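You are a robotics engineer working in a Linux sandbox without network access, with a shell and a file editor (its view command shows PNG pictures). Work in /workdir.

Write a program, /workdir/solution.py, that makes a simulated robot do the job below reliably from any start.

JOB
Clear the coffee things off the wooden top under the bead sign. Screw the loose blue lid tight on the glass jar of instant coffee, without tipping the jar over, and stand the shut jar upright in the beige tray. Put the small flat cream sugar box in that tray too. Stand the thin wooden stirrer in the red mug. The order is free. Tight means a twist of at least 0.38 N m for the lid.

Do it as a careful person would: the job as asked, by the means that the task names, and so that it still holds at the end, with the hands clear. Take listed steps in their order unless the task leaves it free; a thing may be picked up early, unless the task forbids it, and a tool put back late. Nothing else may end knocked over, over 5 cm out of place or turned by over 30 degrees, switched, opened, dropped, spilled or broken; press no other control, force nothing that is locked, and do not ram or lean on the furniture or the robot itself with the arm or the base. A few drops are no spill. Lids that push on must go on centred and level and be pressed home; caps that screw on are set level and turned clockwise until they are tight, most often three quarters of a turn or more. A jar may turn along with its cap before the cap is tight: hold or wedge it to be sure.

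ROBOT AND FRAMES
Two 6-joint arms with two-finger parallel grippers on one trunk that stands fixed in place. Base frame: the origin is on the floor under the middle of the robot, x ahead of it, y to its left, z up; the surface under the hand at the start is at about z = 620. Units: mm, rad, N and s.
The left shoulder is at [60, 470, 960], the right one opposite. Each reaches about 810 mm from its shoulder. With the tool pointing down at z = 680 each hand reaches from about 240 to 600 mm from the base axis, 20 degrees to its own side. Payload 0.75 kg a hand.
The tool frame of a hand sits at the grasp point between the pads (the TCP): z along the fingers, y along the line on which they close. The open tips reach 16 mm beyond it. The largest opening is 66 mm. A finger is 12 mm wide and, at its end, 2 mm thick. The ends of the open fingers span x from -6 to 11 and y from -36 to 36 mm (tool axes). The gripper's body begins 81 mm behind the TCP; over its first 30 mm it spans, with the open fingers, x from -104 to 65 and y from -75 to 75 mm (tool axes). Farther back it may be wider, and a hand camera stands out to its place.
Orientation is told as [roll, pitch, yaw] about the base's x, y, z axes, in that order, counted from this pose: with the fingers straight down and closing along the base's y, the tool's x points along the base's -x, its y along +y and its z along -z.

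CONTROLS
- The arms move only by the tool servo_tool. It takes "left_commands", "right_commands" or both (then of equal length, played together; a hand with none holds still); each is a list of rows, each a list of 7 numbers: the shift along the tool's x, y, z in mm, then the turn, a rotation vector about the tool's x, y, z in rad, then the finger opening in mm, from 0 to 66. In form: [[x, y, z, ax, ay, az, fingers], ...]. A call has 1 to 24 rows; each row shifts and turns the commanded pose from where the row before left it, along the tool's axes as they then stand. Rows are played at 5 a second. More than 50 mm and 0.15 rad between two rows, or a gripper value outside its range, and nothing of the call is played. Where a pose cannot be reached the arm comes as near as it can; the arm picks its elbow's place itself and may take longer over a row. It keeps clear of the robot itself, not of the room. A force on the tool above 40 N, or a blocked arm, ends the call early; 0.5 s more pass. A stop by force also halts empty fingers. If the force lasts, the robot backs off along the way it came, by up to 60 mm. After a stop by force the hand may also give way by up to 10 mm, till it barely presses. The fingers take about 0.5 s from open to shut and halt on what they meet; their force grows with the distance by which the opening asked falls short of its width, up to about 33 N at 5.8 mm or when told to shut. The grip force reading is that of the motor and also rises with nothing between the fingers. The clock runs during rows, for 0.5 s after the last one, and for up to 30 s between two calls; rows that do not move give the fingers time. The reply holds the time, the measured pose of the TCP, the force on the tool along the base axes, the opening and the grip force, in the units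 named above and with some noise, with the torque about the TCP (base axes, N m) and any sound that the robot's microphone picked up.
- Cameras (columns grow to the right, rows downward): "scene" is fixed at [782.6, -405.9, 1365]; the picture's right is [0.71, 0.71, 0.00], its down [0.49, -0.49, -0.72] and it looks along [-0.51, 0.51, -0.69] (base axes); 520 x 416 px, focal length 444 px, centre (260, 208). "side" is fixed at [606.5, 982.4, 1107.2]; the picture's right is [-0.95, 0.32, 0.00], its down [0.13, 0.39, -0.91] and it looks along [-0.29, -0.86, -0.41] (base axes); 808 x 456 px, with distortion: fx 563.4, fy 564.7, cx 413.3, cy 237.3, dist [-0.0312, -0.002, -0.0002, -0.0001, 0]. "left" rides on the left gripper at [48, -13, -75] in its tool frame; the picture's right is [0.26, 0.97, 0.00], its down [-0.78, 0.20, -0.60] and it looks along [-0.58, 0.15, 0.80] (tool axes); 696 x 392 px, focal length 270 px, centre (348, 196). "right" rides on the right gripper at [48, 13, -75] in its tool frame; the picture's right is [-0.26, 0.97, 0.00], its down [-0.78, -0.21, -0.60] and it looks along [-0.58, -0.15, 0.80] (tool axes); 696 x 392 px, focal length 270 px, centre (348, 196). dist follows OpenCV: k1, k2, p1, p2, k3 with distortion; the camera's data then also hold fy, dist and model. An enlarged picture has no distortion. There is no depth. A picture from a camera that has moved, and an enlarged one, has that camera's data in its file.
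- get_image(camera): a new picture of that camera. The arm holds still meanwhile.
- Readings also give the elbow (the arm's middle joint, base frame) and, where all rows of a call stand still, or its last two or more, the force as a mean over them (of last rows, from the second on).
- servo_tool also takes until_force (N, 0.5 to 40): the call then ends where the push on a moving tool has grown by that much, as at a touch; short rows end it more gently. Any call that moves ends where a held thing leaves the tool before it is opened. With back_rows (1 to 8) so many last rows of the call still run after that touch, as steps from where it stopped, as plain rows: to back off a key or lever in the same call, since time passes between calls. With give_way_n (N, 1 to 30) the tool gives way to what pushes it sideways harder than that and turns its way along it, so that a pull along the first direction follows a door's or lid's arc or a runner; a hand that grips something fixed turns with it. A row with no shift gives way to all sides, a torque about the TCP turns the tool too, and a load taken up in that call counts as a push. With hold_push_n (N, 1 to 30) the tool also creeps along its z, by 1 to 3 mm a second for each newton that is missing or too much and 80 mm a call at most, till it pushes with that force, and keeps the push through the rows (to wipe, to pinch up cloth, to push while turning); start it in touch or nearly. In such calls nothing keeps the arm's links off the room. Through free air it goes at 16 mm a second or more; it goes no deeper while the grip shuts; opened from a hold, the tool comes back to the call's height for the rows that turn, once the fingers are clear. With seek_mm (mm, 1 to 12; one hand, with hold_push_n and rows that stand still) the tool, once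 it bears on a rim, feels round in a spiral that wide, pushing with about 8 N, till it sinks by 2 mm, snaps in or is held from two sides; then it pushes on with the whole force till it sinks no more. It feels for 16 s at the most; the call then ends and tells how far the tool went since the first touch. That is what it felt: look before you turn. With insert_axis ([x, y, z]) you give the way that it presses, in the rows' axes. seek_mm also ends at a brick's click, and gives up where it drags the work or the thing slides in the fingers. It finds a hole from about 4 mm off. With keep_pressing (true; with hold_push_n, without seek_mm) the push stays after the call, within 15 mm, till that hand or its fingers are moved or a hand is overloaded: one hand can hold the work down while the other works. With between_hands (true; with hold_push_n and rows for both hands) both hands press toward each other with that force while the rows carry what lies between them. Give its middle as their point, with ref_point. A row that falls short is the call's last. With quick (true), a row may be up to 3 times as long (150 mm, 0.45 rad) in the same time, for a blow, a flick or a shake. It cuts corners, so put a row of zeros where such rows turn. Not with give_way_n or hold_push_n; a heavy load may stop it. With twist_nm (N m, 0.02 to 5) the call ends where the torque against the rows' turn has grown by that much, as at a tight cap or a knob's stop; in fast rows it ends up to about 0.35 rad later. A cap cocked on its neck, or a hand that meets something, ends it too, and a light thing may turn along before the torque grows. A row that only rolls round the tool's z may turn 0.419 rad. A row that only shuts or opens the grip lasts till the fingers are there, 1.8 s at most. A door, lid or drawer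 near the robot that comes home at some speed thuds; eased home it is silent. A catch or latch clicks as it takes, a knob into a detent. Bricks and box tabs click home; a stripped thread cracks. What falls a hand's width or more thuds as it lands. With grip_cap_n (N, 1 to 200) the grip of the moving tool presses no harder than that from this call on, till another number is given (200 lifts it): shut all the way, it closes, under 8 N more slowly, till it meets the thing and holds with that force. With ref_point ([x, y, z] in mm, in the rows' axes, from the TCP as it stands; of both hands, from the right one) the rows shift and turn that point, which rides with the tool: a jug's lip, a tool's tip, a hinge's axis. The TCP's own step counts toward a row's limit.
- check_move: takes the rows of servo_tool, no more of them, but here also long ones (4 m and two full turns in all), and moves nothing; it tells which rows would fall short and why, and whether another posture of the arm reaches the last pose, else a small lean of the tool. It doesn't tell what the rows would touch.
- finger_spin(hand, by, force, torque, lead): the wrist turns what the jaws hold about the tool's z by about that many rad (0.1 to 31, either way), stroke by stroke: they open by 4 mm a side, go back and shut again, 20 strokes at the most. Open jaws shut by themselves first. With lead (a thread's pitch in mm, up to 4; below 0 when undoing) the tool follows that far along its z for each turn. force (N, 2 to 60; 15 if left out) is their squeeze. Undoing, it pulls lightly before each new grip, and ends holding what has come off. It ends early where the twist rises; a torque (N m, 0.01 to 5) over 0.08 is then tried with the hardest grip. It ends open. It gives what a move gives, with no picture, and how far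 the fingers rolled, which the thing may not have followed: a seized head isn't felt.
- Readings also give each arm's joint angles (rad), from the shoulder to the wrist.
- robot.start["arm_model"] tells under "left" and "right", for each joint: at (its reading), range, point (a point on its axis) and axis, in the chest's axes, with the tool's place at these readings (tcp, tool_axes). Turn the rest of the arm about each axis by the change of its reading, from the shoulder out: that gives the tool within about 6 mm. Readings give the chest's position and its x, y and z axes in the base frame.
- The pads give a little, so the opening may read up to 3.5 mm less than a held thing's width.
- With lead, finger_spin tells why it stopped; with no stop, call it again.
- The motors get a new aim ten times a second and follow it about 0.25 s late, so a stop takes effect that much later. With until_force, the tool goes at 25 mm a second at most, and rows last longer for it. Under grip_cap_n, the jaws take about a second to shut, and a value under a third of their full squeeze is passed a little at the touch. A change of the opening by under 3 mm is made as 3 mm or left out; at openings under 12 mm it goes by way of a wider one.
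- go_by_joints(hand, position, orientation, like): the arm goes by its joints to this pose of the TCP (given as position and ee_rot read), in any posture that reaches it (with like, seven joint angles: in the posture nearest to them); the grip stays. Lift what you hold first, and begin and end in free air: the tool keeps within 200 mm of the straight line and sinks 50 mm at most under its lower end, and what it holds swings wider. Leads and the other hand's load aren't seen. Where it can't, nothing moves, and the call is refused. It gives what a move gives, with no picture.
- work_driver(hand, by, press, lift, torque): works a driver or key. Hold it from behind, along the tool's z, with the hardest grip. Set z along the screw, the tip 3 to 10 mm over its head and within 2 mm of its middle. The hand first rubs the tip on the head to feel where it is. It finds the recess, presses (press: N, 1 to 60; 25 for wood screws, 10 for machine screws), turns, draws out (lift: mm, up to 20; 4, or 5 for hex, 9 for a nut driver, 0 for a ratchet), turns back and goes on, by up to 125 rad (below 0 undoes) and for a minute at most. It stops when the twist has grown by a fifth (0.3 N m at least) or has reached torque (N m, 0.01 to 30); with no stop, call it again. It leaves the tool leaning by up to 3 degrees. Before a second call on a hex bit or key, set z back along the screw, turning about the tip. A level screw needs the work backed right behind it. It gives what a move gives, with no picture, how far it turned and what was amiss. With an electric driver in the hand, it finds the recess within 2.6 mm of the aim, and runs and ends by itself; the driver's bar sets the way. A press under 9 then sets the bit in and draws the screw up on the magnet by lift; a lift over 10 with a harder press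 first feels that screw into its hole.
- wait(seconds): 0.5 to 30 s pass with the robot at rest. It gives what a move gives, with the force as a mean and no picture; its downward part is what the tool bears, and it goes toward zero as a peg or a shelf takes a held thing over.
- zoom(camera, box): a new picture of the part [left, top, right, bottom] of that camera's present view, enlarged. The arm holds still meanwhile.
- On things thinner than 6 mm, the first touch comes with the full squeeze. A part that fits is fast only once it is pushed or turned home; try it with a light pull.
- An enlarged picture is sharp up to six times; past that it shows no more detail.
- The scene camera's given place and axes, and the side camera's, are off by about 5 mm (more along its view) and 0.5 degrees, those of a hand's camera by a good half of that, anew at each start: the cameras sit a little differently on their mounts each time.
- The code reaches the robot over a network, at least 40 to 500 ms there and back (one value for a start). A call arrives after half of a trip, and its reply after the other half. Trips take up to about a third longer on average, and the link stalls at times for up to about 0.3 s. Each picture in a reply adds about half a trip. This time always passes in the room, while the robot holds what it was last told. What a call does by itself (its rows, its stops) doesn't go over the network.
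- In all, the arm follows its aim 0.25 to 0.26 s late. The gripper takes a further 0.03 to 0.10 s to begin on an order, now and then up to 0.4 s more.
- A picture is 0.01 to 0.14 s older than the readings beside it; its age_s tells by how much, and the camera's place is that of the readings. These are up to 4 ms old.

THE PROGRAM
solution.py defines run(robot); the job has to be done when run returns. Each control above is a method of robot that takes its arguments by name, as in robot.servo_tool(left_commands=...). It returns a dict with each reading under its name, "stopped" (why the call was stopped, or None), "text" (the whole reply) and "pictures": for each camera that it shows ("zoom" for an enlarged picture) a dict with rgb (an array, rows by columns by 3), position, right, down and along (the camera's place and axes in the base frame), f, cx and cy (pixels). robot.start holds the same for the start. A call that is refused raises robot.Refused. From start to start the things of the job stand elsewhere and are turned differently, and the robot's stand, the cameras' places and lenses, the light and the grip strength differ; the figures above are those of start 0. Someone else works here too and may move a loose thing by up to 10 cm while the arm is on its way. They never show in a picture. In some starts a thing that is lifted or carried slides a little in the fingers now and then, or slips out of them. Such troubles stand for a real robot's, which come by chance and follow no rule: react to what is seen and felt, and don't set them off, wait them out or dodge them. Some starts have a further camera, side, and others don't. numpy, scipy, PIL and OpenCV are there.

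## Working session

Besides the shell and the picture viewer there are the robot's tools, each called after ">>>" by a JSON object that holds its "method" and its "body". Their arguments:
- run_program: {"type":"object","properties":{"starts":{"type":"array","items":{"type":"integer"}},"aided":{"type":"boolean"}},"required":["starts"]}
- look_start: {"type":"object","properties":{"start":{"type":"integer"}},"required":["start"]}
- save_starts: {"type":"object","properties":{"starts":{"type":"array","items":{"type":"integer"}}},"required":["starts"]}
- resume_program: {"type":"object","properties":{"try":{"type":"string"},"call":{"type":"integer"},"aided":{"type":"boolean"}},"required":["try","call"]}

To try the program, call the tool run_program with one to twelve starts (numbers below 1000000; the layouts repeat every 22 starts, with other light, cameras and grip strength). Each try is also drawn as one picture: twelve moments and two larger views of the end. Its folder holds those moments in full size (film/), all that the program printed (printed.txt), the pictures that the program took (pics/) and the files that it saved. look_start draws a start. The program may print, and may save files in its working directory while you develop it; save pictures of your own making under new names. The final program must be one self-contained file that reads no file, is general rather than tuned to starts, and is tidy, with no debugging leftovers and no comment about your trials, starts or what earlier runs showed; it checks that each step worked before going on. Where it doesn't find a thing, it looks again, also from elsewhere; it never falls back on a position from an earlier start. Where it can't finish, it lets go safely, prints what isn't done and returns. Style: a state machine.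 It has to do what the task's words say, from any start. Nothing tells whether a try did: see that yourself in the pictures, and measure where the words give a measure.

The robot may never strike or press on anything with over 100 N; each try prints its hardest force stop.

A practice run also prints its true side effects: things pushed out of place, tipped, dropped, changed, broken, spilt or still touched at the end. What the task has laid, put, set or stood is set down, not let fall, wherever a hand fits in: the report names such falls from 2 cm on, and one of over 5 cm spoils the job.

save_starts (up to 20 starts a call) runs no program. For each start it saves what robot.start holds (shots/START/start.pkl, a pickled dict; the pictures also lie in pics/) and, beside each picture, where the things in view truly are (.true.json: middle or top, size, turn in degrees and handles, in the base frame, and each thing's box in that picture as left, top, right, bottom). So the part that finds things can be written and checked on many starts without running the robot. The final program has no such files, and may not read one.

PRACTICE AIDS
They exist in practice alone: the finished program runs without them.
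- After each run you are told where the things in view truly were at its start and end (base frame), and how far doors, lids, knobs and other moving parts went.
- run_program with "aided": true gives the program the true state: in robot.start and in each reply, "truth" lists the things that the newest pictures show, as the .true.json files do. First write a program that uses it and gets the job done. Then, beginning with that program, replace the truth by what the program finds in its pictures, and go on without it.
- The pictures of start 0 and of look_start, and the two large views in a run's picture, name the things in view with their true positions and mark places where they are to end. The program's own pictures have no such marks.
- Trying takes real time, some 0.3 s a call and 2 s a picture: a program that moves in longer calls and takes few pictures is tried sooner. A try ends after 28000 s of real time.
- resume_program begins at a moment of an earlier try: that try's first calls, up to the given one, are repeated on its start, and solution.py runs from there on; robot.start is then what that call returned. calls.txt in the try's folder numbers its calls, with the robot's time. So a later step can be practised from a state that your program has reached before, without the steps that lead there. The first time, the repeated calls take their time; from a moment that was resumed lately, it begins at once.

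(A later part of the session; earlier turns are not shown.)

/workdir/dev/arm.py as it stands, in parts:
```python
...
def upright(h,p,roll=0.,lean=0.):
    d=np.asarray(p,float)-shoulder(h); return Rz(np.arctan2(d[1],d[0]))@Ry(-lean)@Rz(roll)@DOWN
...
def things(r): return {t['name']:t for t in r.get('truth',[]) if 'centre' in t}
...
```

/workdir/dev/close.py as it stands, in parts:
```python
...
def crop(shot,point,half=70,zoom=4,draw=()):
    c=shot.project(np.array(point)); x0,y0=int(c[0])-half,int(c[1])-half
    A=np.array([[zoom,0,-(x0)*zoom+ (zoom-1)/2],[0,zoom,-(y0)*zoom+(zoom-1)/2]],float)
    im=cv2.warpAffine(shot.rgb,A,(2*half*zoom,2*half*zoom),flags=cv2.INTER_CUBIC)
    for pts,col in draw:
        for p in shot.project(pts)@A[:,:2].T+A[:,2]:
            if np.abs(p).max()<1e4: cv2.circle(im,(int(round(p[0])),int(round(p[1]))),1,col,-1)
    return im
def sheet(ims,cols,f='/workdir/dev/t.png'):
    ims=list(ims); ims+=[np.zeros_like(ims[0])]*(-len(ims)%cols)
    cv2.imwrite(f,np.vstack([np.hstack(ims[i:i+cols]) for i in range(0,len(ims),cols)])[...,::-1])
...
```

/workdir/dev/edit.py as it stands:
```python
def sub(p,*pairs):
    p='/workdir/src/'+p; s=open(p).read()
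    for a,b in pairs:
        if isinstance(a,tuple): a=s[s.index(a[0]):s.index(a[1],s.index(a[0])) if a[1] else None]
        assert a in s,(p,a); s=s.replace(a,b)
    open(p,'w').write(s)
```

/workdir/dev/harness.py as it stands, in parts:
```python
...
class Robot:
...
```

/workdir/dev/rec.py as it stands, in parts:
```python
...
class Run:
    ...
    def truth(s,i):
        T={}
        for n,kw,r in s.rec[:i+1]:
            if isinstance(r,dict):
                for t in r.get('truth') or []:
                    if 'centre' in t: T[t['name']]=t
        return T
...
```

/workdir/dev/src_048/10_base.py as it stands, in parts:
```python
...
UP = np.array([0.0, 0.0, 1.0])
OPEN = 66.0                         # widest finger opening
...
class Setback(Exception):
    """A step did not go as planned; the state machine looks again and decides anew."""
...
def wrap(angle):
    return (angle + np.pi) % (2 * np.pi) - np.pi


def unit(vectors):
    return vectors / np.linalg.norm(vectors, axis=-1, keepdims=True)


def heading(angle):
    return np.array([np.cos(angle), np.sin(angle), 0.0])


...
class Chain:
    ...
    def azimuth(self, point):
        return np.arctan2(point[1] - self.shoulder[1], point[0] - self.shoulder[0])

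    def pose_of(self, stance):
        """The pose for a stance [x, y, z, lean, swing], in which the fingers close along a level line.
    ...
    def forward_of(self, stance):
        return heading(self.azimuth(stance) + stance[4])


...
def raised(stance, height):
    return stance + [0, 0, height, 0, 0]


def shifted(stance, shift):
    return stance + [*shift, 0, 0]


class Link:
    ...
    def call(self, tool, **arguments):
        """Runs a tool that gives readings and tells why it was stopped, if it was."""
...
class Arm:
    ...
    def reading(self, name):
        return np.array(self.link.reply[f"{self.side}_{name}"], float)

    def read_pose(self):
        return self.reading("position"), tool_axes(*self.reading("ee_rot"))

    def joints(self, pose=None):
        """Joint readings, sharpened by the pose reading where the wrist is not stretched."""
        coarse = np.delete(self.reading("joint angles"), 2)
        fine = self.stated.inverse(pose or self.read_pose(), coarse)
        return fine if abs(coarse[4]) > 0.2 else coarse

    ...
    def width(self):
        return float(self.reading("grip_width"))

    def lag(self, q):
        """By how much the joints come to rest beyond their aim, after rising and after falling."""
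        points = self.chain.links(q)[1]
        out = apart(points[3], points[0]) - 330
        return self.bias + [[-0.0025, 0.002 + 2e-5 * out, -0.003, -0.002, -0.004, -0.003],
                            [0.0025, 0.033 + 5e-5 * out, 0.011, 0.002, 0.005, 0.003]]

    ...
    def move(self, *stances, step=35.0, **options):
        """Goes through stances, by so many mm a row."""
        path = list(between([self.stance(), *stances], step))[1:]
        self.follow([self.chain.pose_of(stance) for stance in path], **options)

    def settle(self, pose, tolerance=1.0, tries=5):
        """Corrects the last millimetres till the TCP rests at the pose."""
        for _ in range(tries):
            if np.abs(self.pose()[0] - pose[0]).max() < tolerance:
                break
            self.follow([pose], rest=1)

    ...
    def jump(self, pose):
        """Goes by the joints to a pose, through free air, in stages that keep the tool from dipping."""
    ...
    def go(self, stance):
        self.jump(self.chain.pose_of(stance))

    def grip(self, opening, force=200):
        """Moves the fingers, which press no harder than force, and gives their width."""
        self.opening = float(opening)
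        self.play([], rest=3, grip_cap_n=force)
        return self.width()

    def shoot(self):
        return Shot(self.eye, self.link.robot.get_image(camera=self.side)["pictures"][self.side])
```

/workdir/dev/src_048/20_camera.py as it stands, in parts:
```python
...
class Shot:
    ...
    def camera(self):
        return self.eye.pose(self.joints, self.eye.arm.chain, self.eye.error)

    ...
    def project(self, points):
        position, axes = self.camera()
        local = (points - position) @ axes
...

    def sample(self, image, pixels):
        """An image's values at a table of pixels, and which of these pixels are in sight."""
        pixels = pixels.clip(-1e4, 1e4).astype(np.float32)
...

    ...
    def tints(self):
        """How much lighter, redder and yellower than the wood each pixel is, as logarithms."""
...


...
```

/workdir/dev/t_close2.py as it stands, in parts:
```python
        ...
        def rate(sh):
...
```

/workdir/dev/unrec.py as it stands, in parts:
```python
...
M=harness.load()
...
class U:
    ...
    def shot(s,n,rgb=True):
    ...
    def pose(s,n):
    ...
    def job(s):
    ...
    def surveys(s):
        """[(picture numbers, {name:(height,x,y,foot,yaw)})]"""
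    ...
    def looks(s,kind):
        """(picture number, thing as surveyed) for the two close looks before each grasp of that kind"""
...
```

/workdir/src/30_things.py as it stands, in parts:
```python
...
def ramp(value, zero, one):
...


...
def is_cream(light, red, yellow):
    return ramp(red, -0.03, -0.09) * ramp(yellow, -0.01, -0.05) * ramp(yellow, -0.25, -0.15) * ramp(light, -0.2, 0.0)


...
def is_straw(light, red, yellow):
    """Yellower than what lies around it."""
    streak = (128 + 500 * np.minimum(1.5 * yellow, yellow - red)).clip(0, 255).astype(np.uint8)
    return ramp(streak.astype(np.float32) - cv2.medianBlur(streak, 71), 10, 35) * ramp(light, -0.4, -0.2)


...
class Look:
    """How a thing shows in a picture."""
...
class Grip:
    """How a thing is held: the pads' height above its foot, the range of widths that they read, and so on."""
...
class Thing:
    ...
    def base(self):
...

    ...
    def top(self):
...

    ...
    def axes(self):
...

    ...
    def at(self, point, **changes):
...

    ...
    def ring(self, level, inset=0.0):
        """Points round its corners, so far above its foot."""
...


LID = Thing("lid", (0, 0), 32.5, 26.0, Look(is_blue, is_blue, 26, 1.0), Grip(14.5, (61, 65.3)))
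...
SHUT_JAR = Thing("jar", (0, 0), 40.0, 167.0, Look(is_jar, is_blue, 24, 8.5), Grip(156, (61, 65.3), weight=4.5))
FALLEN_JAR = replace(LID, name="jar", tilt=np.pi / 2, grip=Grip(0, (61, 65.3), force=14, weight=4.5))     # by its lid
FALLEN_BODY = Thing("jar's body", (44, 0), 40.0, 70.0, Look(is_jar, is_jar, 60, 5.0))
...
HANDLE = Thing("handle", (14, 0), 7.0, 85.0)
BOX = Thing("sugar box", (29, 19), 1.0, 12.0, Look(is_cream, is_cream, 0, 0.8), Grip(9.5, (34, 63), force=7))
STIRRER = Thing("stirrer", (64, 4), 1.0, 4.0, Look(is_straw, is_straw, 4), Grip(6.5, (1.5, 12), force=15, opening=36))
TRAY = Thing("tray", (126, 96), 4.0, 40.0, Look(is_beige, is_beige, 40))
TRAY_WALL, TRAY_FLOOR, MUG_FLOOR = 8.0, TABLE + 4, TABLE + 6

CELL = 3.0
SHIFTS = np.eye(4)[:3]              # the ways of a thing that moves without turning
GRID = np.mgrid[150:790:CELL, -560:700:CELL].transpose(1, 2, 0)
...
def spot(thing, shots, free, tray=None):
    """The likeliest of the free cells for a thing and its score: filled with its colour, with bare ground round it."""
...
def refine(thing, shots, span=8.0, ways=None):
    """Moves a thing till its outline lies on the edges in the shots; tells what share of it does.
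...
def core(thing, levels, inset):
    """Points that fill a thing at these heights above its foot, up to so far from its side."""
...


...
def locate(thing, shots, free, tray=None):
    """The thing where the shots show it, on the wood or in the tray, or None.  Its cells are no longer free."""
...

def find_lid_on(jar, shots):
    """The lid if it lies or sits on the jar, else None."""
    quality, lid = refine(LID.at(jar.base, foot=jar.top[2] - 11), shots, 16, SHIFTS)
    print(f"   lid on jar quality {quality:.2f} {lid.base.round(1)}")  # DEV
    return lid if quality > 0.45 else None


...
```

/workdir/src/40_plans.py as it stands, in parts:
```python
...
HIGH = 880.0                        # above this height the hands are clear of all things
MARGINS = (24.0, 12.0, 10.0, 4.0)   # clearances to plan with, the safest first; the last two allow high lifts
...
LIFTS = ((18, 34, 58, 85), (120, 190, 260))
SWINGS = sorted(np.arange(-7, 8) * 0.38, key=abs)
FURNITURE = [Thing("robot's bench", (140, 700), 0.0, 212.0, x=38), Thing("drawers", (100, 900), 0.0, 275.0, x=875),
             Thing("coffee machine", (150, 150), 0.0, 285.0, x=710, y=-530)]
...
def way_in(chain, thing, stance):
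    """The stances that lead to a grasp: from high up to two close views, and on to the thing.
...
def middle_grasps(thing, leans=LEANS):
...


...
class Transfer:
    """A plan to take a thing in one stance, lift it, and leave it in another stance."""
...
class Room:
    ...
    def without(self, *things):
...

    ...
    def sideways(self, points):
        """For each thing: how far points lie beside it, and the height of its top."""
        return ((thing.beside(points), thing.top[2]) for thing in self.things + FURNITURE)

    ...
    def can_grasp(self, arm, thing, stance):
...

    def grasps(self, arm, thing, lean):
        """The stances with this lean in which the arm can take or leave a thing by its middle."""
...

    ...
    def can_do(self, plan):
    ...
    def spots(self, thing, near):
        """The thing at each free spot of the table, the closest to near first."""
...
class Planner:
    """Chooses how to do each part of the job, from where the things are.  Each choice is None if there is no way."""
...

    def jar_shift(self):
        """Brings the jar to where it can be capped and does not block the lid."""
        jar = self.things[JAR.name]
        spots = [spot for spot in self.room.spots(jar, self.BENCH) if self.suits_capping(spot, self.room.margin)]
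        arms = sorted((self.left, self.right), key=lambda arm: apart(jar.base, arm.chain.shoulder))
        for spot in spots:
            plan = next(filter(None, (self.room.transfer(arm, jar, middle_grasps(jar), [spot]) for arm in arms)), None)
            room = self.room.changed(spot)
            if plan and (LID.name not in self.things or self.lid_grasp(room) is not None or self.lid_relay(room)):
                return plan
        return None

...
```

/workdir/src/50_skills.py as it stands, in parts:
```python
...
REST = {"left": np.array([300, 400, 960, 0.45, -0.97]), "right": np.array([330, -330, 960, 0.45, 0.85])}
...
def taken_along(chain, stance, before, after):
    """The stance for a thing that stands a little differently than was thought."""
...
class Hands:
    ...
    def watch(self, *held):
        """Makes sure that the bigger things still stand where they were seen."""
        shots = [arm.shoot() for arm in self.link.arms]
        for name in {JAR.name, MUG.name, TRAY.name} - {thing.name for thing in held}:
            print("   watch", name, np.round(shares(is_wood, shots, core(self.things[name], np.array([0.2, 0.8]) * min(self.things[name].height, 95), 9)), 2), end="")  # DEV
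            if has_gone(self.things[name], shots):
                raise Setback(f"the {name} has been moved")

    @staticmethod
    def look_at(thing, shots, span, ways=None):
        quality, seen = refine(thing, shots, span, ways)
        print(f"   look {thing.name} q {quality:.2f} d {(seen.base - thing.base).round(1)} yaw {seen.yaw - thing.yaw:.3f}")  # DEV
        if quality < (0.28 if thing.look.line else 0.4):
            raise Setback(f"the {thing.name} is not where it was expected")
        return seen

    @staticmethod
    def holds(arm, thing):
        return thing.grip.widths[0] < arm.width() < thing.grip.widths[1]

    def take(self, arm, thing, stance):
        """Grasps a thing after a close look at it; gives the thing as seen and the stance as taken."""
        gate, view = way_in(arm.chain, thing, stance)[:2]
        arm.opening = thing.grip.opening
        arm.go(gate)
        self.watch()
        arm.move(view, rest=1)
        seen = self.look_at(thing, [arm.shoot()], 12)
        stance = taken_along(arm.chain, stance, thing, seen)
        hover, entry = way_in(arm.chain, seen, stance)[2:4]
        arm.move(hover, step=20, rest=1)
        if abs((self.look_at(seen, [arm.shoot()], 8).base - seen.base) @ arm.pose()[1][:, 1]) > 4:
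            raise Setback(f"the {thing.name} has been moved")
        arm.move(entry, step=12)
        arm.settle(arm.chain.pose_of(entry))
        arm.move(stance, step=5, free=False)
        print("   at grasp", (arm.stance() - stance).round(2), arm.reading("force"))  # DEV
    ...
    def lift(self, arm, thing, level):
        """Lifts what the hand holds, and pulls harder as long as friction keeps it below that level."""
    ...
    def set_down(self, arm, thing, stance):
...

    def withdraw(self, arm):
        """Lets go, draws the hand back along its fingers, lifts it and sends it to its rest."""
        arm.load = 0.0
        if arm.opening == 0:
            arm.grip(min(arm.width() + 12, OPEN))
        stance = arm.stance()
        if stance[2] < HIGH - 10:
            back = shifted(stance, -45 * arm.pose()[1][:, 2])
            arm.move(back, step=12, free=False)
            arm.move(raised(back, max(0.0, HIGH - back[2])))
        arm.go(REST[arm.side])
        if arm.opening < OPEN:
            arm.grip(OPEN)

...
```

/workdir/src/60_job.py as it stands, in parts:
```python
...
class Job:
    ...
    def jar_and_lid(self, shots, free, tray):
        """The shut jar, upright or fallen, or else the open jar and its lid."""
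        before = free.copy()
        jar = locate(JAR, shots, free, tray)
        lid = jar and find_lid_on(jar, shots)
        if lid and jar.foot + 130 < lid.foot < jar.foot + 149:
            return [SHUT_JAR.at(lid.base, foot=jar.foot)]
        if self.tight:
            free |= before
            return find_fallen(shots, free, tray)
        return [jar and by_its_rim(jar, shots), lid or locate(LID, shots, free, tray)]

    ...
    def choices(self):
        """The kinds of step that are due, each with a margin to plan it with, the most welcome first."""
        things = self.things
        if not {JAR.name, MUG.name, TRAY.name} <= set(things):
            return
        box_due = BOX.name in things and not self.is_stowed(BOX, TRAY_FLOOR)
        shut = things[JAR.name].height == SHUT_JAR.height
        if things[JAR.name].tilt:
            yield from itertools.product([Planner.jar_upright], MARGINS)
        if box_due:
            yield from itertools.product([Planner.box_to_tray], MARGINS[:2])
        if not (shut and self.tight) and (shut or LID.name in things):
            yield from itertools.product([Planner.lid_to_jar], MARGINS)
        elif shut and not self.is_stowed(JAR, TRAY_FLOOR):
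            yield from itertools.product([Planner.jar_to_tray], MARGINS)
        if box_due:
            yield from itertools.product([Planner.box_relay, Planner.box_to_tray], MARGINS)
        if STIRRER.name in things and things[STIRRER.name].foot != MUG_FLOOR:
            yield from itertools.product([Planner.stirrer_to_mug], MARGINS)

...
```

```bash
cd /workdir; cat dev/edit.py | head -20; python3 - <<'E'
import sys; sys.path.insert(0,'dev')
from edit import sub
sub('30_things.py',
("ramp(yellow, -0.25, -0.15) * ramp(light, -0.2, 0.0)","ramp(yellow, -0.25, -0.15) * ramp(light, -0.7, -0.4)"),
("10, 35) * ramp(light, -0.4, -0.2)\n",'''10, 35) * ramp(light, -1.1, -0.8)


def unshaded(rate, dim):
    """A rating that leaves out what is as dim as that, as a thing is only in the shadow of a hand."""
    return lambda light, red, yellow: rate(light, red, yellow) * ramp(light, dim, dim + 0.2)
'''),
('''Look(is_cream, is_cream, 0, 0.8), Grip(9.5, (34, 63), force=7))''','''Look(unshaded(is_cream, -0.2), is_cream, 0, 0.8),
            Grip(9.5, (34, 63), force=7))'''),
('''Look(is_straw, is_straw, 4), Grip(6.5''','''Look(unshaded(is_straw, -0.4), is_straw, 4),
                Grip(6.5'''))
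E
cat > dev/t_look2.py <<'E'
from unrec import *
for kind in (M.LID,M.JAR,M.SHUT_JAR):
  rows=[]
  for run in open('/tmp/l').read().split():
    u=U(run); H={g[-1]:T for g,T in u.surveys()}
    for n,t in list(u.looks(kind))[:10]:
        T=H[max(k for k in H if k<n)]
        if T[kind.name][0]!=kind.height: continue
        q,s=M.refine(t,[u.shot(n)],12); ax=u.pose(n)[1][:,1]; dd=s.base-t.base; o=[q,dd@ax,dd@np.cross(ax,M.UP)]; rows.append(o)
        if q<(.4 if kind is M.JAR else .6) or np.abs(o[1:]).max()>4: print(kind.height,run[4:],n,np.round(o,2))
  A=np.array(rows); print(kind.name,len(A),'q',np.percentile(A[:,0],[0,5,25,50]),'sd',A.std(0))
E
python3 dev/t_look2.py
```

```text
def sub(p,*pairs):
    p='/workdir/src/'+p; s=open(p).read()
    for a,b in pairs:
        if isinstance(a,tuple): a=s[s.index(a[0]):s.index(a[1],s.index(a[0])) if a[1] else None]
        assert a in s,(p,a); s=s.replace(a,b)
    open(p,'w').write(s)
26.0 start50 275 [ 0.55 -1.9   2.44]
26.0 start50 312 [ 0.57 -1.02  4.35]
lid 90 q [0.55 0.72 0.93 1.  ] sd [0.1  0.67 1.01]
163.0 start12 268 [ 0.19 11.44  8.91]
163.0 start13 230 [0.19 6.84 9.28]
163.0 start16 237 [ 0.22 11.83  5.11]
163.0 start17 178 [ 0.2  12.45  6.55]
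163.0 start18 154 [ 0.78  1.31 -7.73]
163.0 start18 176 [0.34 2.34 6.98]
163.0 start19 228 [ 0.22 10.61 10.83]
163.0 start2 110 [ 0.63  0.34 -7.57]
163.0 start2 113 [ 0.75  0.54 -7.3 ]
163.0 start2 214 [ 0.81  2.93 -8.6 ]
163.0 start2 234 [ 0.19 -1.01  2.5 ]
163.0 start20 104 [ 0.61  0.56 -5.17]
163.0 start20 107 [ 0.64  0.74 -4.62]
163.0 start20 207 [ 0.68 -0.01 -5.96]
163.0 start20 224 [0.22 5.82 9.83]
163.0 start21 47 [ 0.29 -1.27 -2.29]
163.0 start21 174 [ 0.35 -0.29 -0.48]
163.0 start44 102 [ 0.58 -0.46 -5.1 ]
163.0 start44 105 [ 0.68 -0.39 -5.69]
163.0 start44 181 [ 0.24  7.94 10.52]
163.0 start45 230 [ 0.32  0.22 -0.36]
163.0 start47 281 [ 0.32 -0.56 -1.09]
163.0 start48 177 [ 0.28  0.13 -1.07]
163.0 start49 228 [ 0.22  5.83 12.47]
163.0 start50 143 [ 0.74 -2.32 -4.64]
163.0 start50 146 [ 0.83 -2.48 -5.29]
163.0 start50 433 [ 0.23 -0.55 -0.55]
163.0 start50 498 [0.26 7.78 9.38]
163.0 start50 541 [ 0.82  2.82 -8.19]
163.0 start50 557 [0.32 1.6  8.75]
163.0 start51 222 [ 0.22 -2.13  0.32]
163.0 start52 232 [ 0.26 -0.33 -1.45]
163.0 start53 183 [ 0.25 -1.93  4.89]
163.0 start54 182 [ 0.22 -2.05 -1.35]
163.0 start55 182 [ 0.26 -0.27 -0.73]
163.0 start59 180 [0.2  3.09 2.28]
jar 98 q [0.19 0.21 0.41 0.68] sd [0.24 3.   4.03]
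jar 90 q [0.96 1.   1.   1.  ] sd [0.01 0.56 0.65]
```

```bash
cd /workdir; python3 - <<'E'
import sys; sys.path.insert(0,'dev')
from edit import sub
sub('50_skills.py',
(('    def withdraw(self, arm):','        arm.go(REST[arm.side])'),'''    @staticmethod
    def back_off(arm):
        """Lets go and draws the hand back along its fingers.  What jams in them and comes along is set down anew."""
        stance = arm.stance()
        back = shifted(stance, -45 * arm.pose()[1][:, 2])
        for _ in range(5):
            arm.grip(min(arm.width() + 12, OPEN))
            arm.move(back, step=12, free=False)
            if arm.grip(min(arm.opening, 50)) < 55:
                return
            print("   JAMMED")  # DEV
            arm.grip(0)
            arm.move(stance, step=5, rest=1, free=False)

    def withdraw(self, arm):
        """Lets go, lifts the hand and sends it to its rest."""
        arm.load = 0.0
        if arm.stance()[2] < HIGH - 10:
            self.back_off(arm)
            arm.move(raised(arm.stance(), max(0.0, HIGH - arm.stance()[2])))
'''))
E
cat > dev/exp2.py <<'E'
"""Experiments resumed from a run of which only the pictures were kept."""
import sys; sys.path.insert(0,'/workdir/dev')
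import unrec, harness, numpy as np, cv2, contextlib, traceback, pickle
M=unrec.M
def setup(robot,run):
    u=unrec.U(run); J=u.job(); rob=harness.Robot(robot); J.link.robot,J.link.reply=rob,rob.start
    for a in J.link.arms:
        a.command=a.read_pose(); a.opening=0.0 if a.reading('grip_force')>3 else 66.0
    return J,rob
def main(robot,run,fn):
    with open('log.txt','w',buffering=1) as f, contextlib.redirect_stdout(f):
        try: fn(*setup(robot,run))
        except Exception: traceback.print_exc(file=f)
    print(open('log.txt').read().splitlines()[-1][:200])
E
cat > dev/e_jam.py <<'E'
from exp2 import *
def fn(J,rob):
    a=J.link.right; H=J.hands
    def show(t):
        a.shoot(); l=rob.truth['lid']; print(t,a.stance().round(1),a.width(),l['centre'],l['yaw'],l['tilt'])
    # the same command state as in the run
    q=a.joints(); a.lead=-a.lag(q)[1]*[0,1,0,0,0,0]; s=a.stance()
    a.link.call('servo_tool',right_commands=[[0,0,0,0,0,0,0]],until_force=0.5)
    a.jump(a.chain.pose_of(M.raised(s,30))); s[2]=634.5
    for k in range(8):
        H.set_down(a,M.LID,s); show('down'); H.back_off(a); show('off')
        a.opening=66.; lid=M.LID.at(s); v=M.way_in(a.chain,lid,s); a.move(v[2],rest=1)
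        seen=H.look_at(lid,[a.shoot()],12); t=M.taken_along(a.chain,s,lid,seen); t[4]+=0.1*(k%3-1); v=M.way_in(a.chain,seen,t)
        a.move(v[2],v[3],step=12); a.settle(a.chain.pose_of(v[3])); a.move(t,step=5,free=False); print('w',a.grip(0)); H.lift(a,M.LID,655)
E
cat > solution.py <<'E'
import sys; sys.path.insert(0,'/workdir/dev')
import exp2, e_jam
def run(robot): exp2.main(robot,'050_start50',e_jam.fn)
E
```

```text
(no output)
```

>>> {"method": "resume_program", "body": {"try": "050_start50", "call": 189, "aided": true}}

```text
start 50: the program ran to its end; ended at 384 s after 146 calls; force stops 0; side effects: coffee jar/cap is still touched; picture: runs/052_start50/film.png
truly, at the start (base frame, mm): coffee jar middle [373.0, 69.0, 701.0], turned 120.0 degrees; wooden stirrer middle [443.0, -253.0, 622.0], turned -151.0 degrees; staff mug0 top [523.0, -54.0, 626.0], turned -56.0 degrees; finished work tray top [461.0, 395.0, 622.0], turned -115.0 degrees; sugar box middle [485.0, 128.0, 626.0], turned 1.0 degrees; lid middle [310.0, -40.0, 633.0], turned -90.0 degrees; mug middle [533.0, -70.0, 668.0], turned -56.0 degrees; finished work tray middle [461.0, 395.0, 640.0], turned -115.0 degrees; star charm middle [785.0, 265.0, 853.0], turned 148.0 degrees; button middle [787.0, 327.0, 853.0], turned -105.0 degrees; star charm middle [787.0, 229.0, 853.0], turned -88.0 degrees; button middle [787.0, 361.0, 853.0], turned 131.0 degrees; round bead middle [787.0, 167.0, 860.0], turned 165.0 degrees; round bead middle [787.0, 424.0, 860.0], turned -122.0 degrees; round bead middle [787.0, 133.0, 860.0], turned -71.0 degrees; round bead middle [787.0, 327.0, 787.0], turned -173.0 degrees
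truly, at the end (base frame, mm): coffee jar middle [383.0, 117.0, 701.0], turned 124.0 degrees; wooden stirrer middle [443.0, -253.0, 622.0], turned -151.0 degrees; staff mug0 top [523.0, -54.0, 626.0], turned -56.0 degrees; finished work tray top [461.0, 395.0, 622.0], turned -115.0 degrees; sugar box middle [438.0, 346.0, 630.0], turned -66.0 degrees; lid middle [316.0, 10.0, 653.0], turned -119.0 degrees; mug middle [533.0, -70.0, 668.0], turned -56.0 degrees; top plan chest drawer middle [509.0, 80.0, 532.0], slid to 0.0 (shut 0.0, open 613.0); second plan chest drawer middle [509.0, 80.0, 431.0], slid to -0.0 (shut 0.0, open 613.0); finished work tray middle [461.0, 395.0, 640.0], turned -115.0 degrees
truly, parts that move: top plan chest drawer slides from 0 (shut) to 613 (open) mm: 0 at the start, 0 to 0 on the way, 0 at the end; second plan chest drawer slides from 0 (shut) to 613 (open) mm: -0 at the start, -0 to -0 on the way, -0 at the end
   lifted [ 0.6 -0.4 -0.8  0.   0. ] -0.0 [ 10.4  19.6 -12.3]
```

```bash
cd /workdir; cp dev/solution_050.py solution.py; grep -v "lifted\|look\|set down" runs/052_start50/log.txt | cut -c1-150
```

```text
down [305.4   5.8 634.3   0.   -1.1] 63.0 [313.0, 9.0, 633.0] -131.0 0
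off [304.    2.3 675.4  -0.   -1.1] 50.2 [312.0, 6.0, 633.0] -130.0 0
w 63.7
down [305.2   6.2 633.4  -0.   -1.1] 63.7 [314.0, 10.0, 633.0] -126.0 1
off [304.1   5.4 677.5   0.   -1.1] 50.2 [314.0, 8.0, 633.0] -125.0 0
w 63.7
down [304.3   6.8 633.6  -0.   -1.1] 63.7 [313.0, 10.0, 633.0] -125.0 0
off [305.5   7.9 679.5  -0.   -1.1] 50.2 [314.0, 11.0, 633.0] -125.0 0
w 63.0
down [304.6   4.9 634.2   0.   -1.1] 63.0 [313.0, 8.0, 633.0] -131.0 0
off [303.8   5.9 680.    0.   -1.1] 50.2 [313.0, 9.0, 633.0] -130.0 0
w 63.7
down [304.4   7.1 634.3  -0.   -1.1] 63.7 [313.0, 10.0, 633.0] -125.0 0
off [302.6   6.7 679.   -0.   -1.1] 50.2 [313.0, 10.0, 633.0] -124.0 0
w 64.0
down [305.5   8.2 634.9   0.   -1.1] 64.0 [312.0, 11.0, 633.0] -125.0 0
off [307.6   9.8 679.7   0.   -1.1] 50.2 [313.0, 13.0, 633.0] -125.0 0
w 63.0
down [306.4   6.7 634.5  -0.   -1.1] 63.0 [312.0, 10.0, 634.0] -130.0 0
   JAMMED
   JAMMED
   JAMMED
   JAMMED
   JAMMED
off [307.3  10.9 639.8   0.   -1.1] 63.4 [316.0, 14.0, 634.0] -130.0 1
w 64.4
down [306.3   8.5 635.5   0.   -1.1] 64.4 [315.0, 12.0, 633.0] -119.0 0
off [305.3   7.1 679.7   0.   -1.1] 50.2 [315.0, 10.0, 633.0] -120.0 0
w 64.7
```

```bash
cd /workdir; python3 - <<'E'
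import sys; sys.path.insert(0,'dev')
from edit import sub
sub('50_skills.py',
(('    @staticmethod\n    def back_off','    def withdraw'),'''    @staticmethod
    def back_off(arm):
        """Lets go and draws the hand back along its fingers.

        The loose lid nearly fills the open fingers, which therefore slide off it first.  What jams in them even so
        and comes along is set down anew.
        """
        stance = arm.stance()
        snug = arm.width() > LID.grip.widths[0] and arm.opening == 0 and stance[2] < TRAY_FLOOR + 40
        for slide in (22 * snug, 22, -22, 22, -22):
            beside = shifted(stance, UP * abs(slide) / 7 - slide * arm.chain.forward_of(stance))
            arm.grip(min(arm.width() + 12, OPEN))
            arm.move(beside, shifted(beside, -45 * arm.pose()[1][:, 2]), step=10, free=False)
            if arm.grip(min(arm.opening, 50)) < 55:
                return
            print("   JAMMED")  # DEV
            arm.grip(0)
            arm.move(raised(beside, 8), beside, step=6, rest=1, free=False)
            stance = beside * [1, 1, 0, 1, 1] + stance * [0, 0, 1, 0, 0]

'''))
E
sed -i 's/range(8)/range(14)/; s/t\[4\]+=0.1\*(k%3-1)/t[4]+=0.05*(k%3-1)/' dev/e_jam.py
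cat > solution.py <<'E'
import sys; sys.path.insert(0,'/workdir/dev')
import exp2, e_jam
def run(robot): exp2.main(robot,'050_start50',e_jam.fn)
E
```

```text
(no output)
```

>>> {"method": "resume_program", "body": {"try": "050_start50", "call": 189, "aided": true}}

```text
start 50: the program ran to its end; ended at 433 s after 200 calls; force stops 0; side effects: coffee jar/cap is still touched; picture: runs/053_start50/film.png
truly, at the start (base frame, mm): coffee jar middle [373.0, 69.0, 701.0], turned 120.0 degrees; wooden stirrer middle [443.0, -253.0, 622.0], turned -151.0 degrees; staff mug0 top [523.0, -54.0, 626.0], turned -56.0 degrees; finished work tray top [461.0, 395.0, 622.0], turned -115.0 degrees; sugar box middle [485.0, 128.0, 626.0], turned 1.0 degrees; lid middle [310.0, -40.0, 633.0], turned -90.0 degrees; mug middle [533.0, -70.0, 668.0], turned -56.0 degrees; finished work tray middle [461.0, 395.0, 640.0], turned -115.0 degrees; star charm middle [785.0, 265.0, 853.0], turned 148.0 degrees; button middle [787.0, 327.0, 853.0], turned -105.0 degrees; star charm middle [787.0, 229.0, 853.0], turned -88.0 degrees; button middle [787.0, 361.0, 853.0], turned 131.0 degrees; round bead middle [787.0, 167.0, 860.0], turned 165.0 degrees; round bead middle [787.0, 424.0, 860.0], turned -122.0 degrees; round bead middle [787.0, 133.0, 860.0], turned -71.0 degrees; round bead middle [787.0, 327.0, 787.0], turned -173.0 degrees
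truly, at the end (base frame, mm): coffee jar middle [383.0, 117.0, 701.0], turned 124.0 degrees; wooden stirrer middle [443.0, -253.0, 622.0], turned -151.0 degrees; staff mug0 top [523.0, -54.0, 626.0], turned -56.0 degrees; finished work tray top [461.0, 395.0, 622.0], turned -115.0 degrees; sugar box middle [438.0, 346.0, 630.0], turned -66.0 degrees; lid middle [313.0, 10.0, 653.0], turned -127.0 degrees; mug middle [533.0, -70.0, 668.0], turned -56.0 degrees; top plan chest drawer middle [509.0, 80.0, 532.0], slid to 0.0 (shut 0.0, open 613.0); second plan chest drawer middle [509.0, 80.0, 431.0], slid to -0.0 (shut 0.0, open 613.0); finished work tray middle [461.0, 395.0, 640.0], turned -115.0 degrees
truly, parts that move: top plan chest drawer slides from 0 (shut) to 613 (open) mm: 0 at the start, 0 to 0 on the way, 0 at the end; second plan chest drawer slides from 0 (shut) to 613 (open) mm: -0 at the start, -0 to -0 on the way, -0 at the end
   lifted [-0.   0.3 -0.1 -0.  -0. ] -0.0 [  9.9  19.3 -10.4]
```

```bash
cd /workdir; cp dev/solution_050.py solution.py; grep -v "lifted\|look\|set down" runs/053_start50/log.txt | cut -c1-150 | paste - - - | cut -c1-200
```

```text
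down [305.    5.5 634.4  -0.   -1.1] 63.0 [312.0, 9.0, 633.0] -131.0 0	off [281.5   3.2 679.4  -0.   -1.1] 50.2 [312.0, 6.0, 633.0] -129.0 0	w 63.4
down [304.5   6.7 634.5  -0.   -1.1] 63.4 [315.0, 10.0, 635.0] -129.0 0	off [278.9   4.3 683.1  -0.   -1.1] 50.2 [316.0, 11.0, 633.0] -130.0 0	w 63.0
down [304.9   7.3 634.6  -0.   -1.1] 63.0 [313.0, 10.0, 633.0] -130.0 0	off [282.3   7.6 682.5  -0.   -1.1] 50.2 [312.0, 9.0, 633.0] -129.0 0	w 63.4
down [305.4   6.3 634.2  -0.   -1.1] 63.4 [315.0, 9.0, 633.0] -132.0 0	off [282.9   6.7 683.1  -0.   -1.1] 50.2 [314.0, 8.0, 633.0] -131.0 0	w 63.4
down [305.5   8.  633.5   0.   -1.1] 63.4 [314.0, 11.0, 633.0] -129.0 1	off [282.9   7.1 682.1   0.   -1.1] 50.2 [313.0, 10.0, 633.0] -128.0 0	w 63.4
down [304.9   7.7 633.5  -0.   -1.1] 63.4 [314.0, 11.0, 633.0] -129.0 0	off [282.2   6.4 681.8  -0.   -1.1] 50.2 [314.0, 10.0, 633.0] -129.0 0	w 63.4
down [305.    6.3 635.   -0.   -1.1] 63.4 [315.0, 9.0, 633.0] -134.0 1	off [281.4   5.7 684.3  -0.   -1.1] 50.2 [315.0, 10.0, 633.0] -134.0 0	w 63.0
down [305.4   7.8 635.    0.   -1.1] 63.0 [315.0, 11.0, 633.0] -132.0 0	off [282.4   7.2 683.5   0.   -1.1] 50.2 [315.0, 11.0, 633.0] -132.0 0	w 63.4
down [305.3   6.3 633.8  -0.   -1.1] 63.4 [314.0, 9.0, 633.0] -132.0 0	off [283.7   6.2 683.6  -0.   -1.1] 50.2 [314.0, 9.0, 633.0] -131.0 0	w 63.7
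down [306.7   7.8 633.7   0.   -1.1] 63.7 [315.0, 11.0, 633.0] -135.0 0	off [284.9   8.4 682.6  -0.   -1.1] 50.2 [314.0, 9.0, 633.0] -134.0 0	w 63.0
down [304.3   6.6 634.2  -0.   -1.1] 63.0 [313.0, 10.0, 633.0] -132.0 0	off [283.    7.1 683.8  -0.   -1.1] 50.2 [312.0, 8.0, 633.0] -131.0 0	w 63.0
down [305.5   6.5 634.   -0.   -1.1] 63.0 [314.0, 9.0, 633.0] -131.0 0	off [283.1   6.6 683.1   0.   -1.1] 50.2 [314.0, 10.0, 633.0] -130.0 0	w 63.4
down [305.8   6.7 633.   -0.   -1.1] 63.4 [313.0, 10.0, 633.0] -133.0 0	off [283.6   7.7 683.1  -0.   -1.1] 50.2 [313.0, 7.0, 633.0] -132.0 0	w 63.4
down [304.6   7.8 634.3   0.   -1.1] 63.4 [313.0, 11.0, 633.0] -129.0 0	off [282.4   6.8 683.3  -0.   -1.1] 50.2 [312.0, 10.0, 633.0] -127.0 0	w 63.4
```

```bash
cd /workdir; cmp solution.py dev/solution_050.py && echo "solution.py = fallback"; ls runs | tail -3
sed -n '/def back_off/,/def transfer/p' src/50_skills.py
```

```text
solution.py = fallback
051_start50
052_start50
053_start50
    def back_off(arm):
        """Lets go and draws the hand back along its fingers.

        The loose lid nearly fills the open fingers, which therefore slide off it first.  What jams in them even so
        and comes along is set down anew.
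        """
        stance = arm.stance()
        snug = arm.width() > LID.grip.widths[0] and arm.opening == 0 and stance[2] < TRAY_FLOOR + 40
        for slide in (22 * snug, 22, -22, 22, -22):
            beside = shifted(stance, UP * abs(slide) / 7 - slide * arm.chain.forward_of(stance))
            arm.grip(min(arm.width() + 12, OPEN))
            arm.move(beside, shifted(beside, -45 * arm.pose()[1][:, 2]), step=10, free=False)
            if arm.grip(min(arm.opening, 50)) < 55:
                return
            print("   JAMMED")  # DEV
            arm.grip(0)
            arm.move(raised(beside, 8), beside, step=6, rest=1, free=False)
            stance = beside * [1, 1, 0, 1, 1] + stance * [0, 0, 1, 0, 0]

    def withdraw(self, arm):
        """Lets go, lifts the hand and sends it to its rest."""
        arm.load = 0.0
        if arm.stance()[2] < HIGH - 10:
            self.back_off(arm)
            arm.move(raised(arm.stance(), max(0.0, HIGH - arm.stance()[2])))
        arm.go(REST[arm.side])
        if arm.opening < OPEN:
            arm.grip(OPEN)

    def transfer(self, plan):
```

```bash
cd /workdir; python3 - <<'E'
import sys; sys.path.insert(0,'dev')
from edit import sub
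sub('50_skills.py',
("for slide in (22 * snug, 22, -22, 22, -22):","for slide in (22 * snug, -22, 22, -22):"),
('''            arm.move(raised(beside, 8), beside, step=6, rest=1, free=False)
            stance = beside * [1, 1, 0, 1, 1] + stance * [0, 0, 1, 0, 0]
''','''            arm.move(raised(stance, 8), stance, step=6, rest=1, free=False)
        raise Setback("the fingers do not come free")
'''))
E
cat > dev/t_up.py <<'E'
from unrec import *
from close import crop, sheet
ims=[]
for run,k in (('050_start50',1),('050_start50',4),('050_start50',7),('050_start54',0),('050_start44',0)):
    u=U(run); g,T=u.surveys()[k]; h,x,y,f,_=T['lid']; lid=M.LID.at((x,y)); c=[]
    for n in g:
        sh=u.shot(n); p=sh.project(lid.top); v,seen=sh.sample(sh.tints[0],sh.project(M.core(lid,[26],0))[None])
        if seen.mean()>.9: c.append(crop(sh,lid.top,half=35,zoom=2))
    ims+=(c+[np.zeros((140,140,3),np.uint8)]*9)[:9]
sheet(ims,9)
E
rm -f dev/t.png; cd dev; python3 t_up.py
```

```text
(no output)
```

View /workdir/dev/t.png

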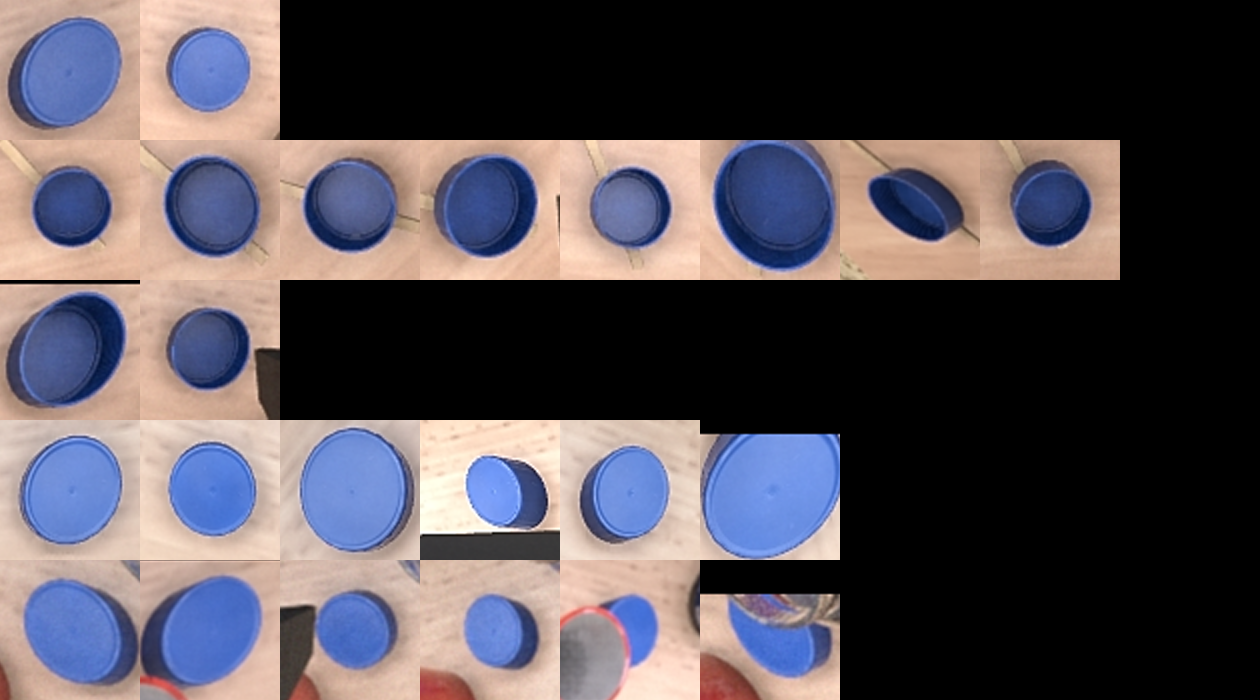

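```bash
cd /workdir; python3 - <<'E'
import sys; sys.path.insert(0,'dev')
from edit import sub
sub('50_skills.py',("        for slide in (22 * snug","        for slide in (22 * snug"))
sub('30_things.py',
('''FALLEN_JAR = replace(LID, name="jar", tilt=np.pi / 2, grip''','''UPTURNED_LID = replace(LID, name="upturned lid")
LID_ON_EDGE = replace(LID, name="lid on its edge", tilt=np.pi / 2)
FALLEN_JAR = replace(LID, name="jar", tilt=np.pi / 2, grip'''),
('def find_lid_on(jar, shots):','''def hollowness(lid, shots):
    """How unevenly lit the lid's top is in the shots that face it: much if it is in truth the mouth."""
    face = np.vstack([lid.ring(lid.height, inset) for inset in range(5, 30, 4)])
    spreads = []
    for shot in shots:
        light, seen = shot.sample(shot.tints[0], shot.project(face)[None])
        blue = seen & (shot.sample(shot.tints[2], shot.project(face)[None])[0] < -0.3)
        if blue.mean() > 0.85 and unit(shot.camera()[0] - lid.top) @ lid.axes[:, 2] > 0.25:
            spreads.append(np.ptp(np.percentile(light[blue], (8, 80))))
    print("   hollow", np.round(spreads, 2))  # DEV
    return np.median(spreads) if spreads else HOLLOW


def find_lid(shots, free, tray):
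    """The loose lid, which after a fall may lie upturned or stand on its edge."""
    score, flat = spot(LID, shots, free, tray)
    fits = [refine(flat, shots, 16)]
    for yaw in np.arange(6) * np.pi / 6 if fits[0][0] < 0.8 else ():
        on_edge = LID_ON_EDGE.at(flat.base - 13 * heading(yaw), foot=flat.foot + LID.radius, yaw=yaw)
        fits.append(refine(refine(on_edge, shots, 30)[1], shots))
    quality, lid = max(fits, key=lambda fit: fit[0])
    print(f"   lid score {score:.2f} quality", np.round([fit[0] for fit in fits], 2), lid.base.round(1), lid.tilt, lid.yaw)  # DEV
    if score < 0.2 or quality < 0.5:
        return None
    free &= lid.beside(GRID) > 6
    if lid.tilt:
        return min(lid, lid.at(lid.top, yaw=lid.yaw + np.pi), key=lambda way: hollowness(way, shots))
    return UPTURNED_LID.at(lid.base, foot=lid.foot) if hollowness(lid, shots) > HOLLOW else lid


def find_lid_on(jar, shots):'''),
("CELL = 3.0\n","HOLLOW = 0.25                       # the lid's mouth is lit more unevenly than this, its top less so\n\nCELL = 3.0\n"))
sub('60_job.py',("lid or locate(LID, shots, free, tray)]","lid or find_lid(shots, free, tray)]"))
E
cat > dev/t_up.py <<'E'
from unrec import *
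for run in open('/tmp/l').read().split():
    u=U(run); o=[]
    for g,T in u.surveys():
        if 'lid' not in T or T['lid'][3]>630: continue
        h,x,y,f,_=T['lid']; S=[u.shot(n) for n in g]; lid=M.LID.at((x,y),foot=f)
        with contextlib.redirect_stdout(io.StringIO()) as b: v=M.hollowness(lid,S)
        o.append('%.2f(%d q%.2f)'%(v,len(b.getvalue().split())-1,M.refine(lid,S,4)[0]))
    print(run[4:],*o)
E
cd dev; python3 t_up.py
```

```text
start12 0.07(6 q0.98) 0.10(3 q1.00) 0.09(3 q1.00) 0.08(5 q1.00) 0.10(3 q1.00)
start13 0.10(7 q0.75) 0.13(2 q0.81) 0.10(2 q1.00) 0.05(3 q0.97)
start14 0.10(4 q0.71) 0.10(2 q0.78) 0.10(2 q1.00) 0.05(3 q0.95) 0.07(2 q0.98)
start16 0.08(5 q0.82) 0.10(2 q0.84) 0.10(2 q1.00) 0.06(3 q0.95)
start17 0.08(5 q0.96) 0.09(3 q1.00) 0.09(3 q1.00)
start18 0.09(4 q0.93) 0.10(3 q1.00) 0.10(3 q1.00)
start19 0.09(3 q0.68) 0.09(3 q0.72) 0.10(4 q0.92) 0.09(3 q1.00)
start2 0.07(8 q0.91) 0.09(4 q0.95) 0.08(4 q1.00) 0.09(3 q1.00)
start20 0.08(6 q0.96) 0.09(2 q0.99) 0.09(2 q1.00) 0.08(3 q1.00)
start21 0.07(7 q1.00) 0.08(3 q1.00) 0.10(2 q1.00)
start44 0.06(6 q0.90) 0.09(3 q0.94) 0.10(3 q0.89)
start45 0.09(5 q0.85) 0.10(2 q0.98) 0.09(3 q1.00) 0.11(2 q1.00)
start47 0.09(4 q0.75) 0.10(3 q0.87) 0.09(3 q0.86) 0.09(3 q1.00) 0.09(3 q1.00)
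start48 0.09(6 q0.89) 0.09(3 q1.00) 0.08(3 q1.00)
start49 0.08(5 q0.93) 0.10(2 q0.94) 0.10(3 q1.00) 0.11(3 q1.00)
start50 0.08(4 q0.92) 0.09(3 q1.00) 0.09(3 q1.00) 0.09(3 q1.00) 0.62(8 q0.82) 0.54(3 q0.95) 0.94(3 q1.00) 0.98(3 q1.00) 0.93(3 q1.00) 0.93(3 q1.00) 0.96(3 q1.00) 0.90(3 q1.00) 0.95(3 q1.00) 0.94(3 q0.99) 0.98(4 q0.99) 0.94(3 q1.00)
start51 0.08(4 q0.82) 0.10(2 q0.89) 0.10(2 q0.91) 0.09(4 q1.00)
start52 0.10(5 q0.87) 0.11(2 q0.93) 0.11(2 q1.00) 0.10(2 q1.00)
start53 0.07(4 q1.00) 0.09(3 q1.00) 0.10(3 q1.00)
start54 0.08(7 q1.00) 0.08(3 q1.00) 0.11(2 q1.00)
start55 0.09(8 q0.91) 0.08(3 q1.00) 0.10(2 q0.97)
start59 0.08(5 q0.84) 0.07(3 q1.00) 0.09(3 q1.00)
```

```bash
cd /workdir; python3 - <<'E'
import sys; sys.path.insert(0,'dev')
from edit import sub
sub('30_things.py',("HOLLOW = 0.25 ","HOLLOW = 0.3  "))
sub('40_plans.py',
("return ((thing.beside(points), thing.top[2]) for thing in self.things + FURNITURE)",
 "return ((thing.beside(points), thing.top[2] + thing.radius * np.sin(thing.tilt))\n                for thing in self.things + FURNITURE)"),
('''    def jar_shift(self):''','''    def tippings(self, lid, sense):
        """The arms and stances for taking the lid so as to tip it; on its edge, sense 1 brings its top up."""
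        for arm, lean in itertools.product((self.left, self.right), (TIPPED, TIPPED - np.pi / 2)):
            stances = middle_grasps(lid, [lean])
            if lid.tilt:
                pinch = lid.base + LID.grip.height * lid.axes[:, 2]
                facing = lid.yaw + np.pi * (sense * lean > 0)
                stances = [np.array([*pinch, lean, wrap(facing - arm.chain.azimuth(pinch))])]
            room = self.room.without(UPTURNED_LID, LID_ON_EDGE)
            yield from ((arm, stance) for stance in stances if room.can_grasp(arm, lid, stance))

    def lid_over(self):
        """Tips the fallen lid by a quarter turn: from upturned on to its edge, and from there upright."""
        lid = self.things.get(UPTURNED_LID.name) or self.things[LID_ON_EDGE.name]
        room = self.room.without(lid)
        for sense in (1, -1) if lid.tilt else (1,):
            picks = list(self.tippings(lid, sense))
            for spot, (arm, pick) in itertools.product(room.spots(LID, lid.base)[:60:6], picks[::1 + len(picks) // 6]):
                lean = pick[3] - np.sign(pick[3]) * np.pi / 2
                for place in room.grasps(arm, spot if lid.tilt else replace(spot, grip=Grip(LID.radius, ())), lean):
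                    yaw = arm.chain.azimuth(place) + place[4] + np.pi * (lean < 0)
                    target = spot if lid.tilt else LID_ON_EDGE.at(place[:3] - 11.5 * heading(yaw), foot=place[2], yaw=yaw)
                    plan = Transfer(arm, lid, pick, 58, place, target)
                    if room.can_do(plan) and (lid.tilt or any(self.tippings(target, 1))):
                        return plan
        return None

    def jar_shift(self):'''),
("SWINGS = sorted(","TIPPED = 0.87                       # the lean from which, or to which, the hand tips the lid\nSWINGS = sorted("))
sub('60_job.py',("        if box_due:\n            yield from itertools.product([Planner.box_to_tray], MARGINS[:2])",
"        if {UPTURNED_LID.name, LID_ON_EDGE.name} & set(things):\n            yield from itertools.product([Planner.lid_over], MARGINS)\n        if box_due:\n            yield from itertools.product([Planner.box_to_tray], MARGINS[:2])"))
E
cat dev/t_mover.py; cat dev/t_plan.py | head -50
```

```text
"""t_mover.py NAME N: plans on the true layouts with one thing displaced by 60..100 mm"""
from t_plan import *
name,N=sys.argv[1],int(sys.argv[2]); rng=np.random.default_rng(int(sys.argv[3]) if sys.argv[3:] else 0); bad=n=0; t0=time.time()
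for s in range(22):
    for k in range(N):
        W=world(s); t=W[name]
        while True:
            u=t.at(t.base+rng.uniform(60,100)*M.heading(rng.uniform(0,7)))
            if u.x-u.size*.6>225 and u.y>-440 and all(o.outside(u.ring(0)).min()>8 and u.outside(o.ring(0)).min()>8 for o in W.values() if o.name!=name and not(name=='mug' and o.name=='handle')): break
        W[name]=u
        if name=='mug': W['handle']=W['handle'].at(W['handle'].base+u.base-t.base)
        out,undone=play(W); n+=1
        if undone: bad+=1; print(s,name,u.base[:2].round(),'yaw %.0f'%np.degrees(u.yaw),'L%.0f R%.0f'%(M.apart(u.base,(60,470)),M.apart(u.base,(60,-470))),[x.split()[2] for x in undone],flush=True)
print(name,bad,'of',n,'%.0fs'%(time.time()-t0))
from survey import *
import truth, types, sys
from test_find import true_thing
link=M.Link(harness.Robot(None,'039_start0'))
def world(s):
    d,T=truth.load(s)
    if 'finished work tray' not in T: T['finished work tray']=dict(centre=[420,350,640],yaw=20)
    W={k.name:true_thing(k,T) for k in (M.LID,M.JAR,M.MUG,M.BOX,M.STIRRER,M.TRAY)}
    m=W['mug']; W['handle']=M.HANDLE.at(m.base+57*M.heading(m.yaw),yaw=m.yaw)
    return W
def show(p): return f'{p.arm.side[0]} {p.thing.name[:3]} l{p.pick[3]:.1f} h{p.lift:.0f}'
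def play(W):
    J=M.Job.__new__(M.Job); J.things=W; J.tight=False; J.set_down={"jar","sugar box","stirrer"}; out=[]
    for i in range(12):
        for step,m in J.choices():
            p=step(M.Planner(link,W,m))
            if p: break
        else: break
        if isinstance(p,M.Transfer): out.append(f'{m:.0f} '+show(p)); W[p.thing.name]=p.target
        elif isinstance(p,M.Capping): out.append(f'{m:.0f} cap'); W.pop('lid'); W['jar']=M.SHUT_JAR.at(W['jar'].base)
        else: J.tight=True
    return out,J.undone()
if __name__=='__main__':
  for s in (map(int,sys.argv[1:]) if sys.argv[1:] else range(22)):
    t=time.time(); out,undone=play(world(s))
    print(s,' | '.join(out),undone or '','%.0fs'%(time.time()-t),flush=True)
```

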